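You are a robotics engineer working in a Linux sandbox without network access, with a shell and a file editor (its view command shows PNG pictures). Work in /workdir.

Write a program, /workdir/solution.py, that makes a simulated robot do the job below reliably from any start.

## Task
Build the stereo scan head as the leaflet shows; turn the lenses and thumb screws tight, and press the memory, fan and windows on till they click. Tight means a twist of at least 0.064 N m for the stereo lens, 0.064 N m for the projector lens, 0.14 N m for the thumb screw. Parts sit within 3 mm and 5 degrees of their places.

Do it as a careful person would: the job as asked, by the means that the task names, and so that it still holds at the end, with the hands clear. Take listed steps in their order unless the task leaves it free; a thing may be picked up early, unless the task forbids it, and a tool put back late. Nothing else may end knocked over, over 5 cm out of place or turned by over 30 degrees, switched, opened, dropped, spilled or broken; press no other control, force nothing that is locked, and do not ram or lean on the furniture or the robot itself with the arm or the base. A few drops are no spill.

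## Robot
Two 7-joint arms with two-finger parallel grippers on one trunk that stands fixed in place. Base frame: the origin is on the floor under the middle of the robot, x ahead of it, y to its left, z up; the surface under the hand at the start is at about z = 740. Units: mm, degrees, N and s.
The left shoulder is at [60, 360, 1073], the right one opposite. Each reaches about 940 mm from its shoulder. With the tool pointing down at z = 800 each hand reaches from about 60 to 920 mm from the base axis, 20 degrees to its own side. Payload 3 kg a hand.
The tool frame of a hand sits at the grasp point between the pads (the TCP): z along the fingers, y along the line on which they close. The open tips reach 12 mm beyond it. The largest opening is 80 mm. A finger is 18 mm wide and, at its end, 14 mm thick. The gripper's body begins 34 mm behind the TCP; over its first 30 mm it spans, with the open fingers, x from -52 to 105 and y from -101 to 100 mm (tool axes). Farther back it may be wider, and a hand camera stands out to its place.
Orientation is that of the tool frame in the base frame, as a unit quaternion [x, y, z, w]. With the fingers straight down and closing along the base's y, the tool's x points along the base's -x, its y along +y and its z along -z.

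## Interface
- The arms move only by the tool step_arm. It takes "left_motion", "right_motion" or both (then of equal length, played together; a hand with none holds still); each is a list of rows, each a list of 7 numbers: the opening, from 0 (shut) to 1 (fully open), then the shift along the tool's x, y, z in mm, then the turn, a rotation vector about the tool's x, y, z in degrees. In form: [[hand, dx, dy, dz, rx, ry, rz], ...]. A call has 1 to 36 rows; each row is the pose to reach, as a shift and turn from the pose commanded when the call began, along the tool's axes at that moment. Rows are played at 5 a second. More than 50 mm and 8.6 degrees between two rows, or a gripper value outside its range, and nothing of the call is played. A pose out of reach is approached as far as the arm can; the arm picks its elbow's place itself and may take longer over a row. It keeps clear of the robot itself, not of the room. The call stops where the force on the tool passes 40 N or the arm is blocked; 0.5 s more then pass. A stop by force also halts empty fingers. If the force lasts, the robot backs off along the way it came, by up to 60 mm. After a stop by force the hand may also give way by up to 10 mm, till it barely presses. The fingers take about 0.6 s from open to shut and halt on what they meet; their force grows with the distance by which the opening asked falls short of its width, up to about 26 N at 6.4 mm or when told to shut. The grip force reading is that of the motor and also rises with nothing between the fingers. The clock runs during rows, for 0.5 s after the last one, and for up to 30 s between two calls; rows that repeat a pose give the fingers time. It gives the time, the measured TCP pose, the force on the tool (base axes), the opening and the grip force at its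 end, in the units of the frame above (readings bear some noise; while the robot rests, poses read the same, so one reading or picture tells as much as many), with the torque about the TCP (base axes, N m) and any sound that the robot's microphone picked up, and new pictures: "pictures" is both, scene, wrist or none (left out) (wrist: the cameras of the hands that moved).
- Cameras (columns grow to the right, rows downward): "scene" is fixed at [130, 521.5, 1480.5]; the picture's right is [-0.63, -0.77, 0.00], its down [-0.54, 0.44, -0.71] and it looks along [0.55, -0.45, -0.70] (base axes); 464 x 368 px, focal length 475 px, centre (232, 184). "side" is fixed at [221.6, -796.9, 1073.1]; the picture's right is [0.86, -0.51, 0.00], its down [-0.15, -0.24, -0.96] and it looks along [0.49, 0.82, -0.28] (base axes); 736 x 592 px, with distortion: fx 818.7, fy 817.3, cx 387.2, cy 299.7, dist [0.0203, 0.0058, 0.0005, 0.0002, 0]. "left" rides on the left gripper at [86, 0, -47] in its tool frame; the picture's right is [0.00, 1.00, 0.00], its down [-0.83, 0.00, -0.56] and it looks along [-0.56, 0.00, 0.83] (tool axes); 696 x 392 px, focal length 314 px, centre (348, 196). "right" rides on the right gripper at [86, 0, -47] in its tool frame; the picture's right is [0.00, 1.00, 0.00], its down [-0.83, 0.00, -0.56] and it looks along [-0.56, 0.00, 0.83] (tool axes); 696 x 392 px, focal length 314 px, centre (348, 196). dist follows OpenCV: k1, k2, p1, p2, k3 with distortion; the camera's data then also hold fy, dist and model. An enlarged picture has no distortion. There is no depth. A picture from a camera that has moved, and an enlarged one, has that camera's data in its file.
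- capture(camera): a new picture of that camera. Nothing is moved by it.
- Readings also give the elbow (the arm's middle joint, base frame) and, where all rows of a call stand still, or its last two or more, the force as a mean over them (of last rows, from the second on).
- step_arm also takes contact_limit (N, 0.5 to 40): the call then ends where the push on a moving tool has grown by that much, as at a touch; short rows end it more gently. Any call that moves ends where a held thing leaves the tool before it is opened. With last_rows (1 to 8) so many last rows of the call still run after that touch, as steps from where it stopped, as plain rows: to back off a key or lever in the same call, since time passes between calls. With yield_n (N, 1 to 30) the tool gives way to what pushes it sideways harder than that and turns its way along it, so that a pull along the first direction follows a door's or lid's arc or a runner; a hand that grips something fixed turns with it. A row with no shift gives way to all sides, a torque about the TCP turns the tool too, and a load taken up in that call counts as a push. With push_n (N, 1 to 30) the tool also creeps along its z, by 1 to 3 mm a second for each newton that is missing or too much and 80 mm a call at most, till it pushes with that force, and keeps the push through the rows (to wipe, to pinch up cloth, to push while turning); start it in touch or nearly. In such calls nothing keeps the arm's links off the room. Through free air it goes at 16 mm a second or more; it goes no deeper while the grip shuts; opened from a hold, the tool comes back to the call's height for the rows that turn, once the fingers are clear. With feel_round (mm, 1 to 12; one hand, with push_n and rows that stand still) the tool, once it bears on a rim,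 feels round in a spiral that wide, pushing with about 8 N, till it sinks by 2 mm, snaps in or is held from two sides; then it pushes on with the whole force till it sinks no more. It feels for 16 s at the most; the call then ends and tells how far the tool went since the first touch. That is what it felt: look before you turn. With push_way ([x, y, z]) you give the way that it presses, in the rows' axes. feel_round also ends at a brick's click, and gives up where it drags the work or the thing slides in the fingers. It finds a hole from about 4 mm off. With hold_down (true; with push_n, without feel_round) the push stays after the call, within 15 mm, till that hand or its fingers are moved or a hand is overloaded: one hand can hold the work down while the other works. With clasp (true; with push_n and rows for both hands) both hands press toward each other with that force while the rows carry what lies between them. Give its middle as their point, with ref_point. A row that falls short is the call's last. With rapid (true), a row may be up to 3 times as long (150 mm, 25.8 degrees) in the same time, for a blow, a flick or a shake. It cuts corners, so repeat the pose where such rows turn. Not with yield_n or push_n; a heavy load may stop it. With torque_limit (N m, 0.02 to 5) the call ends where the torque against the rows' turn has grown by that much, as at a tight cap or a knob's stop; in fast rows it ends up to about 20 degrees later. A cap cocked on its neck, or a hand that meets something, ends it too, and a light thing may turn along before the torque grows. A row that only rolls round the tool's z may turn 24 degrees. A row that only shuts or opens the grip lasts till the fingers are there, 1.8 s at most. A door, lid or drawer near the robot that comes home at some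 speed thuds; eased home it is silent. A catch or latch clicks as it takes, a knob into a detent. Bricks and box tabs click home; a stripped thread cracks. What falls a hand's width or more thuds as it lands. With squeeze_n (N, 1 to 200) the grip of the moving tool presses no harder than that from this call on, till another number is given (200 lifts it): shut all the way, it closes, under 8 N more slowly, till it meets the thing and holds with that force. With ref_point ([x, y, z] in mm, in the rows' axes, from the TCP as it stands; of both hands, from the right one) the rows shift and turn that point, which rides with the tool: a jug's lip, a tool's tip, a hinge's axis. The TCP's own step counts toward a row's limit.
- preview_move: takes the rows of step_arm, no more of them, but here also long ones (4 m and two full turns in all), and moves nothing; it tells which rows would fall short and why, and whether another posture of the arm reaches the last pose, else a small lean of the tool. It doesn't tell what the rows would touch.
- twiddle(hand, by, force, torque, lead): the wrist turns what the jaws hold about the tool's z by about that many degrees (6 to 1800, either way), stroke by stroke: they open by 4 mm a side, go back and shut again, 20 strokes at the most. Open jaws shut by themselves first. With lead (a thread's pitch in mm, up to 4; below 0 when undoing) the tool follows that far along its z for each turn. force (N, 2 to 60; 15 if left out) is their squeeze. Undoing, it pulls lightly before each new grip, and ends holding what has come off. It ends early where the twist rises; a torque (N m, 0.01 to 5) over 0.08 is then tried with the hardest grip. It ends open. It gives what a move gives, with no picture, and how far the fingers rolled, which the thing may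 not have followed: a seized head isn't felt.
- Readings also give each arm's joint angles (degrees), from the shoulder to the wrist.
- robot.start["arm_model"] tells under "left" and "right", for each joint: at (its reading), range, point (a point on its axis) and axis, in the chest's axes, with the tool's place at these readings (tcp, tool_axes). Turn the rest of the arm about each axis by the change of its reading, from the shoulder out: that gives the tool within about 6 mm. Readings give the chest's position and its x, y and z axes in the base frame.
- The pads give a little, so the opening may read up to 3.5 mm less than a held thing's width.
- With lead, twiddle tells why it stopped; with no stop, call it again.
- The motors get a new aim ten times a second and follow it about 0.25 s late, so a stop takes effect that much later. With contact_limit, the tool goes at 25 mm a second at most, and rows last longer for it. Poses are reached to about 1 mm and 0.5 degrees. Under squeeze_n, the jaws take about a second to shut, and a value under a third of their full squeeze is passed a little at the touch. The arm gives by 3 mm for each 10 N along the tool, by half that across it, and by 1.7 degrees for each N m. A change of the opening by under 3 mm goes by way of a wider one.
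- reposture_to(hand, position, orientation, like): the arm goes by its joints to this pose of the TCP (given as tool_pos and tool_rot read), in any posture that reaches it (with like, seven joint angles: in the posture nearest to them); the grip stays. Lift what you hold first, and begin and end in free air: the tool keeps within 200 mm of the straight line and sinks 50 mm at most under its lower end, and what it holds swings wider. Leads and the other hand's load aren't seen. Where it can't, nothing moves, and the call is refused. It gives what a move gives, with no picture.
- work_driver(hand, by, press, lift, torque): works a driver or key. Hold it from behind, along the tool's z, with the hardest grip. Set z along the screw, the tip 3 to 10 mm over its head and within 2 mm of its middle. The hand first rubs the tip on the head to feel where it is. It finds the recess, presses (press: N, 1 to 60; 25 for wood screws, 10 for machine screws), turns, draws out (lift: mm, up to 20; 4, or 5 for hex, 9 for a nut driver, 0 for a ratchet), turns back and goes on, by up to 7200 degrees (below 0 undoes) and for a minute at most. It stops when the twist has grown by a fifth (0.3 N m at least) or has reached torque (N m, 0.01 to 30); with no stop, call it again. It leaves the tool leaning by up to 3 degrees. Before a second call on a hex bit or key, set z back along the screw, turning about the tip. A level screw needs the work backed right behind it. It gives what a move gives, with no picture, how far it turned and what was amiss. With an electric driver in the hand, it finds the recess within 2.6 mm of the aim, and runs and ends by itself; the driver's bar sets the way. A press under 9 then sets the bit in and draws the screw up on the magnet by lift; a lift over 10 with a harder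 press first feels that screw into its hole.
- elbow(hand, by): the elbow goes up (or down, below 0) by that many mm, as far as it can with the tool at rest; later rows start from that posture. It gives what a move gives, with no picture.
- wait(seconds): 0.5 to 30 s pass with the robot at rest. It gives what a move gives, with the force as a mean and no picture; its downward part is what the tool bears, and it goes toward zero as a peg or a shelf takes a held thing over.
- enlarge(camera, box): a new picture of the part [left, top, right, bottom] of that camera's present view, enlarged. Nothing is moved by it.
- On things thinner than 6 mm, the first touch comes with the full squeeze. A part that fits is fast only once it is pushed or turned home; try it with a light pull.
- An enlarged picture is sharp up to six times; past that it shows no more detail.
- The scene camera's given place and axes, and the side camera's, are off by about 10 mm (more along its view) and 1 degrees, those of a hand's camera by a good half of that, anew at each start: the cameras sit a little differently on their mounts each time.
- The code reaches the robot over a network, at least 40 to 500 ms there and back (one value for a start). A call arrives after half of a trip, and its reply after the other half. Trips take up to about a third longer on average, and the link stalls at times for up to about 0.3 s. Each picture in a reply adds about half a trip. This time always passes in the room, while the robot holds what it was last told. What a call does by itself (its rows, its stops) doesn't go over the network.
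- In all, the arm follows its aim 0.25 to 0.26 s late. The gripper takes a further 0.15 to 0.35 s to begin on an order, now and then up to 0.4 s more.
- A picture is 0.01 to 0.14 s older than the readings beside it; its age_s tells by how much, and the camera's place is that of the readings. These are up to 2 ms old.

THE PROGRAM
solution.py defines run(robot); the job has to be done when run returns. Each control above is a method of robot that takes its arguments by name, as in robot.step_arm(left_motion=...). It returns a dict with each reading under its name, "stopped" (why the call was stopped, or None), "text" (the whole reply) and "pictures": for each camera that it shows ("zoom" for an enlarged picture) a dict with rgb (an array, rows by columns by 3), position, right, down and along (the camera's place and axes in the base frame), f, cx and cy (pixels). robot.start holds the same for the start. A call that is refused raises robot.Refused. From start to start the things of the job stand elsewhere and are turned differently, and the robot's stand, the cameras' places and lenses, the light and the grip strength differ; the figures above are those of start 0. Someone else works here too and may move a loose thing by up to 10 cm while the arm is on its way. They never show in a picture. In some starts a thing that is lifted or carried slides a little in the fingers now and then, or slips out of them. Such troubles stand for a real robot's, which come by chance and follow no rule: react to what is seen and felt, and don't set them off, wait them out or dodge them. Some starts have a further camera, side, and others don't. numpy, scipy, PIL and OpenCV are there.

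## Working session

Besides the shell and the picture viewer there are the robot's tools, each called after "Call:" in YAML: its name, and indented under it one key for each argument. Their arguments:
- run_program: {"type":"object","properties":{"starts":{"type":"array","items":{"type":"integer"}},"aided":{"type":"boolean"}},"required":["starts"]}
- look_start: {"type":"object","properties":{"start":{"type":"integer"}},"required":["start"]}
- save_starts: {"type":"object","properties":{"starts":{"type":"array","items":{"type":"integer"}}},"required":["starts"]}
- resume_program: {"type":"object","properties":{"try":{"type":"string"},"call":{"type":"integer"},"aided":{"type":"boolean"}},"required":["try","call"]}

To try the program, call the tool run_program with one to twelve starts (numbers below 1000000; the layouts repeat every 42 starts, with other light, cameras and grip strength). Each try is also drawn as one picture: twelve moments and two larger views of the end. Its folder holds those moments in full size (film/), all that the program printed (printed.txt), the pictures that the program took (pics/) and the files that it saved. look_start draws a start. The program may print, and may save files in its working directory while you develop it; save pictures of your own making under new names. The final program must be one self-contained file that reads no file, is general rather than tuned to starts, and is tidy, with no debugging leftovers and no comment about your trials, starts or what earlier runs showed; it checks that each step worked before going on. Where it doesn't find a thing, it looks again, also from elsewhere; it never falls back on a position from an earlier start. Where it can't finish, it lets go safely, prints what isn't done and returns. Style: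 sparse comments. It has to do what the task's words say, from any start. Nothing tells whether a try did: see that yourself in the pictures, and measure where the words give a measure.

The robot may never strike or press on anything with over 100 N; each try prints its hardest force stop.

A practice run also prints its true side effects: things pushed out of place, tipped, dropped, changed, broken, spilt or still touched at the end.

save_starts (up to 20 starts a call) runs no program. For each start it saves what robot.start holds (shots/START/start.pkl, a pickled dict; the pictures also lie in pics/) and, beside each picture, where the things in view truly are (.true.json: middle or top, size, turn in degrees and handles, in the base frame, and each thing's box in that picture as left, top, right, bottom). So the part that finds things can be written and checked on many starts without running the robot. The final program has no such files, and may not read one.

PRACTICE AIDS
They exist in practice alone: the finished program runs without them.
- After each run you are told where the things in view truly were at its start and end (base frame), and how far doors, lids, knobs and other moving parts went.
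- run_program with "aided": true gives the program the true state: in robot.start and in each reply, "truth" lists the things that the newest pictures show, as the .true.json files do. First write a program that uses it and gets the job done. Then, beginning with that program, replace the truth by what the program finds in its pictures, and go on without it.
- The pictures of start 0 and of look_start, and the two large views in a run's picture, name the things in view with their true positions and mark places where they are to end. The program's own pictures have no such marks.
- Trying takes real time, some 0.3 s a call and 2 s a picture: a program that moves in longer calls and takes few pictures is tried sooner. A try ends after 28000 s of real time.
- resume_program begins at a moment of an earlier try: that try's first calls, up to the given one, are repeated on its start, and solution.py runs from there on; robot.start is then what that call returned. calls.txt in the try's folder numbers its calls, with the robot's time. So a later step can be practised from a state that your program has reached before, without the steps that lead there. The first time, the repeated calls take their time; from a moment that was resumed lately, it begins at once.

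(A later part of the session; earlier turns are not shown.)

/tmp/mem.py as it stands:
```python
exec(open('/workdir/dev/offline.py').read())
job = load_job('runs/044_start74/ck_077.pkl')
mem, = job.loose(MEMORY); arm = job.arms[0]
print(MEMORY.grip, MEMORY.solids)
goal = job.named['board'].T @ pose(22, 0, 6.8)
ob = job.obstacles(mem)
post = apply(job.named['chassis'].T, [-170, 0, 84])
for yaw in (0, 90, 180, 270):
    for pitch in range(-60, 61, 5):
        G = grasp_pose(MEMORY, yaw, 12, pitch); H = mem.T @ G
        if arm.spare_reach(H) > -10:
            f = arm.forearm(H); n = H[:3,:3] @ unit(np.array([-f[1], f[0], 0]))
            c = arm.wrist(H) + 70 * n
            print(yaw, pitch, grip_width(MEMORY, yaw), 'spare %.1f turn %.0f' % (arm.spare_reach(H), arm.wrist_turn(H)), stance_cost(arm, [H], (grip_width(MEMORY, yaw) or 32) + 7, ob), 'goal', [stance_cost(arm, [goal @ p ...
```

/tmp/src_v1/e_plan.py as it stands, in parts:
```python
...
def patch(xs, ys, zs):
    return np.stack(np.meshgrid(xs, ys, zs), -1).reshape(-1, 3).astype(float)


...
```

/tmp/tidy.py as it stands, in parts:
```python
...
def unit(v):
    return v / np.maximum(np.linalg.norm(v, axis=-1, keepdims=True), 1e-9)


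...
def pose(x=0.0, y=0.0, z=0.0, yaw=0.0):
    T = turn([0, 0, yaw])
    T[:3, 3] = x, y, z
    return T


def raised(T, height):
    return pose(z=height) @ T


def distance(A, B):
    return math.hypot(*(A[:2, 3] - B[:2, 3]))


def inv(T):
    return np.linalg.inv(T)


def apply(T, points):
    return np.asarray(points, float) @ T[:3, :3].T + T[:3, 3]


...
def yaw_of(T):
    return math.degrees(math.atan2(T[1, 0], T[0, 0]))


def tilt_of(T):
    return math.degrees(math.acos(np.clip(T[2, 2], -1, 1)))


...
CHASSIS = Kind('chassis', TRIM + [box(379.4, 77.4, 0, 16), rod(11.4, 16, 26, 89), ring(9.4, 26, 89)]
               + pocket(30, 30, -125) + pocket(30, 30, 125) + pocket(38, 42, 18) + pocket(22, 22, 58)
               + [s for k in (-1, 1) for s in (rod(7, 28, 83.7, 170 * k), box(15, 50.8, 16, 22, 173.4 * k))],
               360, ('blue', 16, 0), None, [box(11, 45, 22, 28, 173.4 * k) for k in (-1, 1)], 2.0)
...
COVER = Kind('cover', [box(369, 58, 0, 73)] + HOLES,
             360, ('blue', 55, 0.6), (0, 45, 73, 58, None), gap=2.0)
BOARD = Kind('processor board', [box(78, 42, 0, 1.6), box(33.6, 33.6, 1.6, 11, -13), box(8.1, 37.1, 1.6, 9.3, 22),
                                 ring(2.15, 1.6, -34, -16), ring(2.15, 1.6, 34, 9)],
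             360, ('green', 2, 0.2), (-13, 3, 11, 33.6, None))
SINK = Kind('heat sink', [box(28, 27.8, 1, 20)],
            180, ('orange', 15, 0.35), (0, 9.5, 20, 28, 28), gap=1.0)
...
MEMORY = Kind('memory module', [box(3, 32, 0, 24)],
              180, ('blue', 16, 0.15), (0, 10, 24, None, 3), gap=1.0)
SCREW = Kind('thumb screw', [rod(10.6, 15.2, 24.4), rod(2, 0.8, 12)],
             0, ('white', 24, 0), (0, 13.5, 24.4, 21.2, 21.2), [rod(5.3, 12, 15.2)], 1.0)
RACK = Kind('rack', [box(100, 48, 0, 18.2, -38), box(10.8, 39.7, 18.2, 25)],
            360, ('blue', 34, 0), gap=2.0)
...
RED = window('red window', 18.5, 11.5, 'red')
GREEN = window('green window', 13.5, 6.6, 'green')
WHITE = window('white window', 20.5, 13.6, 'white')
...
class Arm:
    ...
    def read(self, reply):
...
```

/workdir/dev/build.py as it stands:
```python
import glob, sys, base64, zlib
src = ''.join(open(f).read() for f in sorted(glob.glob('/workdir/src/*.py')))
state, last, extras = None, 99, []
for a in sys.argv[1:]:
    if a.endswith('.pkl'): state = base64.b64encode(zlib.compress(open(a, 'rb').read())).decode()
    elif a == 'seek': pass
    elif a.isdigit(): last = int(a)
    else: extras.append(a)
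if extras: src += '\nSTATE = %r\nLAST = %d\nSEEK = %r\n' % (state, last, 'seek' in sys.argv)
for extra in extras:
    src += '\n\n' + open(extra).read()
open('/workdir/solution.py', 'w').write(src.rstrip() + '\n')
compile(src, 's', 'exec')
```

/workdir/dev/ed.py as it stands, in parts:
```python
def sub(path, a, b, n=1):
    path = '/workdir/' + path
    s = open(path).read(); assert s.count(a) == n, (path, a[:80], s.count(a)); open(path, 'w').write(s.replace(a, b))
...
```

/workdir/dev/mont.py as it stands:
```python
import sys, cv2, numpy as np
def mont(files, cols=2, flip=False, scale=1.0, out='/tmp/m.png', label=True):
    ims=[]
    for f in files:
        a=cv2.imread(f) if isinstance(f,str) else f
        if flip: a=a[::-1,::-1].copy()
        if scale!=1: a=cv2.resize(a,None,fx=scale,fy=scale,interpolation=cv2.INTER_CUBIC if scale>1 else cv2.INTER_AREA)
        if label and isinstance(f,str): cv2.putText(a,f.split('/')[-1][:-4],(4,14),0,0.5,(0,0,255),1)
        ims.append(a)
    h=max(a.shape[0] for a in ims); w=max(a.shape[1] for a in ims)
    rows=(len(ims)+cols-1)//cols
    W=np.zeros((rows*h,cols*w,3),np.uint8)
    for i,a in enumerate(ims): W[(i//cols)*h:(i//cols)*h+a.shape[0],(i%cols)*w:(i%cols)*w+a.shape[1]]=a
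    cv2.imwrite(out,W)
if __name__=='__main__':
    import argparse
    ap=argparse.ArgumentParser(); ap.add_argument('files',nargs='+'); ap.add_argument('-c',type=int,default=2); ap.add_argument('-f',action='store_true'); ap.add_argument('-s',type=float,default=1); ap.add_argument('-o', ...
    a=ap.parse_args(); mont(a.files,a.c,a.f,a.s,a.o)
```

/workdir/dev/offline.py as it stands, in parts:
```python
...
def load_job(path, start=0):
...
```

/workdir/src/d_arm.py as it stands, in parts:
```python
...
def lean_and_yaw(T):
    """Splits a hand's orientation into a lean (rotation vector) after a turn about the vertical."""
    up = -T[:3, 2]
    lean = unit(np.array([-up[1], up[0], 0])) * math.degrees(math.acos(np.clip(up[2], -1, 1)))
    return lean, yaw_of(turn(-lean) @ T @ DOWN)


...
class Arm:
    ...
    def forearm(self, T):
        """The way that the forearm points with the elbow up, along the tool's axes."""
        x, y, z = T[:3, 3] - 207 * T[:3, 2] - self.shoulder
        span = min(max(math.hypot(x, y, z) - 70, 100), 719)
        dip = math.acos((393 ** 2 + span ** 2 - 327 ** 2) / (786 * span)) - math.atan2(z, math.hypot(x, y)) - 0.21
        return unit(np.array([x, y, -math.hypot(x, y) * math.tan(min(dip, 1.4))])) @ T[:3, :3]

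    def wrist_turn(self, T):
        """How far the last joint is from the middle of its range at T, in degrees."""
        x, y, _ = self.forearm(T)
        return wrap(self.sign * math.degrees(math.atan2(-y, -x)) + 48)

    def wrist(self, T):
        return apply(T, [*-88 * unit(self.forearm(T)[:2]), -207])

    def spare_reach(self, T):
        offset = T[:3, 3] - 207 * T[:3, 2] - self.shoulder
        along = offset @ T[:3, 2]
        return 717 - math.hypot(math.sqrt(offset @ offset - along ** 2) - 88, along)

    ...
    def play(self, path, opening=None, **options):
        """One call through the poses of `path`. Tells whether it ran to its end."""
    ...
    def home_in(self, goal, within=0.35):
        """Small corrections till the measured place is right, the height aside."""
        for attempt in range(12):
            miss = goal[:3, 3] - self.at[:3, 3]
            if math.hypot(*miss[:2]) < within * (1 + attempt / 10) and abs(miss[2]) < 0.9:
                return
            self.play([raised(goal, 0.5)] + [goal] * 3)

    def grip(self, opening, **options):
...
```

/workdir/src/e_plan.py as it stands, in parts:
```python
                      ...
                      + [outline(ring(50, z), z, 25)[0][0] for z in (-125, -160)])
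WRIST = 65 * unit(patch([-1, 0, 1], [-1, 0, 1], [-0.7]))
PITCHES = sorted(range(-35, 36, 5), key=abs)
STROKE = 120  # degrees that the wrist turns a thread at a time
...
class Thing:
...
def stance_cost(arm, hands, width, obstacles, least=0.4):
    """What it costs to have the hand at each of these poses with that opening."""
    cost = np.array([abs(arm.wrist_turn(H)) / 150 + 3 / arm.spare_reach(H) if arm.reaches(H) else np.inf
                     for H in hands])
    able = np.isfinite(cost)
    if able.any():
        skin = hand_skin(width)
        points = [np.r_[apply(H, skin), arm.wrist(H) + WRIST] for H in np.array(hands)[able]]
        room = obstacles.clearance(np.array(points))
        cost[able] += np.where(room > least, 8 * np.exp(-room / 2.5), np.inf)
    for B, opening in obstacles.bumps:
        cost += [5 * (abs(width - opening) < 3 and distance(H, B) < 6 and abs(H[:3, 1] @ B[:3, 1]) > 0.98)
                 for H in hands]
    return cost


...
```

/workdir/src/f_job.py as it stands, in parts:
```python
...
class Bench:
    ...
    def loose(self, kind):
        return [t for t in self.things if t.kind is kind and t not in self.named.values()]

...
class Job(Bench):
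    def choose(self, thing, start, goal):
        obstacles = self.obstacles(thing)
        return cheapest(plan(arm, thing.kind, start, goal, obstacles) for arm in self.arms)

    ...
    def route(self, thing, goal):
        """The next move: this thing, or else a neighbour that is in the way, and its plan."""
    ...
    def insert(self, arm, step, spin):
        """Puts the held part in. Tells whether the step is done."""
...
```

```bash
cd /workdir && python3 - <<'EOF'
import sys; sys.path.insert(0,'dev')
from ed import sub, cut
sub('src/d_arm.py', '''    def wrist(self, T):
        return apply(T, [*-88 * unit(self.forearm(T)[:2]), -207])
''', '''    def wrist(self, T):
        """The middles of the wrist and of the forearm's cheek on its inner side."""
        x, y = unit(self.forearm(T)[:2])
        return apply(T, [[-88 * x - aside * y, -88 * y + aside * x, -207] for aside in (0, 72 * self.sign)])
''')
sub('src/e_plan.py', '''WRIST = 65 * unit(patch([-1, 0, 1], [-1, 0, 1], [-0.7]))
''', '''WRIST = 65 * unit(patch(*[np.tan(np.linspace(-1.2, 1.2, 9))] * 2, [-1]))
''')
sub('src/e_plan.py', '''        points = [np.r_[apply(H, skin), arm.wrist(H) + WRIST] for H in np.array(hands)[able]]
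''', '''        points = [np.vstack([apply(H, skin), *arm.wrist(H)[:, None] + WRIST]) for H in np.array(hands)[able]]
''')
sub('src/d_arm.py', '''            self.play([raised(goal, 0.5)] + [goal] * 3)
''', '''            if not self.play([raised(goal, 0.5)] + [goal] * 3):
                return
''')
EOF
grep -n "wrist(\|WRIST" src/*.py; cat >> /tmp/mem.py <<'EOF'
import time; t0=time.time()
t, way = job.route(mem, goal)
print(way.cost, way.grasp[:3,3], lean_and_yaw(mem.T @ way.grasp), way.width, way.margin, way.goal[:3,3], way.handover, arm.spare_reach(mem.T @ way.grasp), arm.wrist_turn(mem.T @ way.grasp), time.time()-t0)
EOF
python3 /tmp/mem.py | tail -13; cat dev/t_rescue.py
```

```text
src/d_arm.py:87:    def wrist(self, T):
src/e_plan.py:10:WRIST = 65 * unit(patch(*[np.tan(np.linspace(-1.2, 1.2, 9))] * 2, [-1]))
src/e_plan.py:110:        points = [np.vstack([apply(H, skin), *arm.wrist(H)[:, None] + WRIST]) for H in np.array(hands)[able]]
270 -60 3 spare 11.6 turn -48 [inf] goal [array([3.8]), array([inf])] [[699.37 182.53 819.25]
 [676.42 154.07 757.21]] 87.0 True
270 -55 3 spare 9.6 turn -54 [inf] goal [array([3.83]), array([inf])] [[705.77 176.23 831.9 ]
 [684.18 138.95 774.21]] 89.0 True
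270 -50 3 spare 6.7 turn -60 [inf] goal [array([3.9]), array([inf])] [[713.52 169.68 845.56]
 [694.08 124.23 793.2 ]] 100.0 True
270 -45 3 spare 3.1 turn -67 [inf] goal [array([4.]), array([inf])] [[722.95 163.01 860.13]
 [706.65 110.24 813.95]] 120.0 True
270 -40 3 spare -1.6 turn -72 [inf] goal [array([4.1]), array([inf])] [[733.05 159.57 876.32]
 [719.12 101.42 836.22]] 143.0 True
270 -35 3 spare -7.2 turn -75 [inf] goal [array([4.2]), array([inf])] [[743.01 160.64 893.41]
 [729.82  98.92 858.76]] 163.0 True
7.081331698109092 [  0.   -20.67  25.98] (array([ 25.48, -30.83,   0.  ]), -140.4299247353396) 3.0 7 [520.   0. 740.] None 6.269472081186109 -69.22920285744033 15.556595087051392
import os; os.environ['OMP_NUM_THREADS']=os.environ['OPENBLAS_NUM_THREADS']='1'
exec(open('/workdir/dev/drops.py').read())
import time, multiprocessing
def one(p):
    D = load_drop(p); kind = KINDS[D['kind']]; job = D['job']; t0 = time.time()
    T = settled(kind, pickle.load(open('/tmp/rec/%s.pkl' % D['path'], 'rb')), job.things)
    if tilt_of(T) < 1: return None
    thing = Thing(kind, T)
    goal = job.named['chassis'].T @ (pose(-40, 0, 31.8) if kind is MEMORY else pose(170, 0, 83))
    w = rescue(kind, T, job.arms, goal, job.free_spot(thing), job.obstacles())
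    s = '%-9s %s tilt %3.0f at %s %3.0fs ' % (D['kind'], D['path'][4:], tilt_of(T), (thing.middle - [0, 0, TABLE]).astype(int), time.time() - t0)
    if not w.arm: return s + 'NONE'
    s += '%s %.1f w%.0f m%.0f lean %.0f' % (w.arm.side[0], w.cost, w.width, w.margin, 180 - tilt_of(T @ w.grasp))
    if w.handover: return s + ' HANDOVER x%.0f z%.0f leans %.0f %.0f room %.1f' % (w.goal[0, 3], w.goal[2, 3], 180 - tilt_of(w.goal @ w.grasp), 180 - tilt_of(w.goal @ w.handover.grasp), hands_apart(w, w.handover))
    return s + ' -> tilt %.0f lean %.0f' % (tilt_of(w.goal), 180 - tilt_of(w.goal @ w.grasp))
todo = []
for p in PATHS:
    D = pickle.load(open(p, 'rb'))
    if D['close'] and D['truth'] and (len(sys.argv) < 2 or D['kind'] in sys.argv[1:]): todo.append((D['kind'], p))
with multiprocessing.Pool(2) as pool:
    for r in pool.imap(one, [p for _, p in sorted(todo)]):
        if r: print(r, flush=True)
```

```bash
cd /workdir && ls /tmp/rec | wc -l; cat > dev/t_cover.py <<'EOF'
import os; os.environ['OMP_NUM_THREADS']=os.environ['OPENBLAS_NUM_THREADS']='1'
exec(open('/workdir/dev/offline.py').read())
import time, multiprocessing
note = lambda *a: None
paths = {}
for d in sorted(glob.glob('/workdir/runs/0[34]?_start*')):
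    cks = sorted(glob.glob(d + '/ck_0[34]?.pkl'))
    if cks and int(d.split('/')[-1][:3]) >= 31: paths[int(d.split('start')[-1]) % 42] = cks[0]
def one(k):
    job = load_job(paths[k]); t0 = time.time()
    if not job.loose(COVER): return '%d no cover' % k
    cover, = job.loose(COVER); ch = job.named['chassis']
    s = '%2d ' % k
    job.things = [t for t in job.things if t.kind not in (BOARD, SINK)]
    job.things += [Thing(BOARD, ch.T @ pose(-62, 0, 25)), Thing(SINK, ch.T @ pose(-75, 0, 28.1))]
    job.named['board'], job.named['heat sink'] = job.things[-2:]
    def tell(name, thing, goal):
        try:
            t, w = job.route(thing, goal)
        except Trouble: return name + ' NONE | '
        return '%s %s %.1f lean %.0f %s | ' % (name if t is thing else t.kind.name, w.arm.side[0], w.cost, 180 - tilt_of(t.T @ w.grasp), 'hand' if w.handover else 'final' if distance(w.goal, goal) < 1 else 'relay %.0f %.0f' % (distance(w.goal, t.T), yaw_of(inv(t.T) @ w.goal)))
    s += tell('mem', job.loose(MEMORY)[0], ch.T @ pose(-40, 0, 31.8))
    job.things = [t for t in job.things if t.kind in (CHASSIS, COVER, RACK, SCREW, RED, GREEN, WHITE)]
    s += tell('cover', cover, ch.T @ pose(0, 0, 16))
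    cover.T = ch.T @ pose(0, 0, 16); job.named['cover'] = cover
    for u in (-170, 170):
        goal = cover.T @ pose(u, 0, 67)
        t = min(job.loose(SCREW), key=lambda t: job.choose(t, t.T, goal).cost)
        s += tell('screw', t, goal); job.things.remove(t)
    return s + '%.0fs' % (time.time() - t0)
print(sorted(set(range(42)) - set(paths)))
with multiprocessing.Pool(2) as pool:
    for r in pool.imap(one, sorted(paths)): print(r, flush=True)
EOF
timeout 560 python3 dev/t_cover.py
```

```text
224
[34, 35, 36, 37, 40, 41]
 0 mem l 7.7 lean 10 final | cover r 3.0 lean 35 relay 92 0 | screw l 6.3 lean 15 final | screw l 6.6 lean 15 final | 4s
 1 mem l 6.6 lean 0 final | cover l 1.4 lean 35 relay 45 -0 | screw l 3.3 lean 0 final | screw l 5.2 lean 10 final | 3s
 2 mem l 6.6 lean 0 final | cover r 6.9 lean 32 relay 100 -7 | screw l 4.4 lean 5 final | screw l 4.8 lean 5 final | 3s
 3 mem l 6.4 lean 0 final | cover r 5.5 lean 36 relay 117 2 | screw l 3.1 lean 0 final | screw l 5.3 lean 10 final | 3s
 4 mem l 6.3 lean 0 final | cover l 2.7 lean 35 relay 73 -0 | screw l 3.5 lean 0 final | screw l 4.3 lean 5 final | 3s
 5 mem l 8.3 lean 10 final | cover r 1.1 lean 15 relay 28 -0 | screw l 3.2 lean 0 final | screw l 6.1 lean 15 final | 3s
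 6 mem l 6.6 lean 0 final | cover r 1.0 lean 15 relay 40 0 | screw l 3.1 lean 0 final | screw l 4.1 lean 5 final | 3s
 7 mem l 10.6 lean 10 final | cover r 1.1 lean 15 relay 28 -0 | screw l 4.2 lean 5 final | screw l 5.7 lean 10 final | 3s
 8 mem l 10.3 lean 10 final | cover l 2.9 lean 35 relay 82 -23 | screw l 3.3 lean 0 final | screw l 4.2 lean 5 final | 3s
 9 mem l 7.9 lean 10 final | cover r 1.3 lean 35 relay 63 3 | screw l 7.2 lean 20 final | screw l 7.7 lean 20 final | 3s
10 mem l 6.5 lean 0 final | cover l 2.9 lean 15 final | screw l 3.2 lean 0 final | screw l 3.3 lean 0 final | 2s
11 mem l 6.3 lean 0 final | cover r 2.8 lean 35 relay 72 0 | screw l 3.4 lean 0 final | screw l 4.1 lean 5 final | 3s
12 mem l 6.6 lean 0 final | cover r 2.8 lean 35 relay 70 17 | screw l 3.2 lean 0 final | screw l 6.3 lean 15 final | 3s
13 mem l 8.0 lean 10 final | cover l 2.6 lean 15 relay 54 0 | screw l 3.2 lean 0 final | screw l 4.1 lean 5 final | 3s
14 mem l 7.2 lean 0 final | cover r 5.5 lean 36 relay 117 6 | screw l 3.1 lean 0 final | screw l 6.8 lean 20 final | 3s
15 mem l 6.6 lean 0 final | cover l 6.3 lean 31 relay 85 -2 | screw l 3.1 lean 0 final | screw l 6.7 lean 20 final | 3s
16 mem l 6.4 lean 0 final | cover r 2.1 lean 35 relay 72 2 | screw l 3.1 lean 0 final | screw l 5.2 lean 10 final | 3s
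17 mem l 6.8 lean 0 final | cover r 1.2 lean 35 relay 45 0 | screw l 3.1 lean 0 final | screw l 5.1 lean 10 final | 3s
18 mem l 7.2 lean 0 final | cover r 3.2 lean 13 relay 50 0 | screw l 3.1 lean 0 final | screw l 3.2 lean 0 final | 3s
19 mem l 7.6 lean 5 final | cover r 3.4 lean 35 relay 102 0 | screw l 3.2 lean 0 final | screw l 6.3 lean 15 final | 3s
20 mem l 6.6 lean 0 final | cover r 1.0 lean 15 relay 50 4 | screw l 3.1 lean 0 final | screw l 5.2 lean 10 final | 3s
21 mem l 6.6 lean 0 final | cover l 1.0 lean 15 relay 50 0 | screw l 3.1 lean 0 final | screw l 3.5 lean 0 final | 3s
22 mem l 6.7 lean 0 final | cover l 0.5 lean 0 final | screw l 3.3 lean 0 final | screw l 3.5 lean 0 final | 2s
23 mem l 6.6 lean 0 final | cover l 2.7 lean 35 relay 54 -0 | screw l 3.2 lean 0 final | screw l 4.3 lean 5 final | 3s
24 mem l 6.6 lean 0 final | cover r 1.4 lean 35 relay 36 0 | screw l 3.1 lean 0 final | screw l 3.3 lean 0 final | 3s
25 mem l 10.3 lean 10 final | cover r 2.1 lean 10 final | screw l 7.2 lean 20 final | screw l 7.3 lean 20 final | 3s
26 mem l 10.0 lean 25 final | cover r 3.0 lean 35 relay 89 0 | screw l 4.2 lean 5 final | screw l 6.4 lean 15 final | 3s
27 mem l 7.3 lean 5 final | cover r 2.1 lean 35 relay 89 4 | screw l 4.8 lean 5 final | screw l 5.5 lean 10 final | 3s
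28 mem l 6.6 lean 0 final | cover r 4.9 lean 35 relay 130 0 | screw l 3.1 lean 0 final | screw l 5.2 lean 10 final | 3s
29 mem l 6.2 lean 0 final | cover r 4.3 lean 35 relay 73 0 | screw l 3.3 lean 0 final | screw l 4.4 lean 5 final | 3s
30 mem l 8.3 lean 10 final | cover l 1.0 lean 15 relay 50 -0 | screw l 4.4 lean 5 final | screw l 5.4 lean 10 final | 3s
31 mem l 6.8 lean 0 final | cover r 1.1 lean 15 relay 45 0 | screw l 3.1 lean 0 final | screw l 3.4 lean 0 final | 3s
32 mem l 7.1 lean 40 relay 490 0 | cover r 2.5 lean 12 relay 36 0 | screw l 5.2 lean 10 final | screw l 6.9 lean 20 final | 18s
33 mem l 7.1 lean 5 final | cover l 2.7 lean 35 relay 85 -17 | screw l 5.5 lean 10 final | screw l 5.5 lean 10 final | 3s
38 mem l 12.5 lean 20 final | cover r 2.2 lean 10 final | screw l 9.7 lean 30 final | screw l 8.8 lean 30 final | 4s
39 mem l 9.2 lean 15 final | cover r 1.2 lean 35 relay 45 -0 | screw l 4.1 lean 5 final | screw l 5.2 lean 10 final | 3s
```

```bash
cd /workdir && cp -r src old/src_v13 && python3 dev/final.py /tmp/tidy_check.py && python3 dev/build.py dev/x_run.py; tail -c 600 solution.py
```

```text
2325 lines
aflet))
            save(job, 'survey')
            pickle.dump([(v.picture, v.mount, v.blockers) for v in VIEWS], open('survey.pkl', 'wb'))
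        WATCH = True
        if STATE and job.lost and SEEK: job.seek([k for k in KINDS.values() if k.name == job.lost[0]][0], job.lost[-1])
        if 'experiment' in globals(): return experiment(job)
        for step in STEPS[:LAST]:
            if step.name not in job.named:
                job.fit_part(step); save(job, step.name)
        job.finish()
    except Exception as e:
        note(traceback.format_exc()); print(len(job.named), repr(e)[:150])
```

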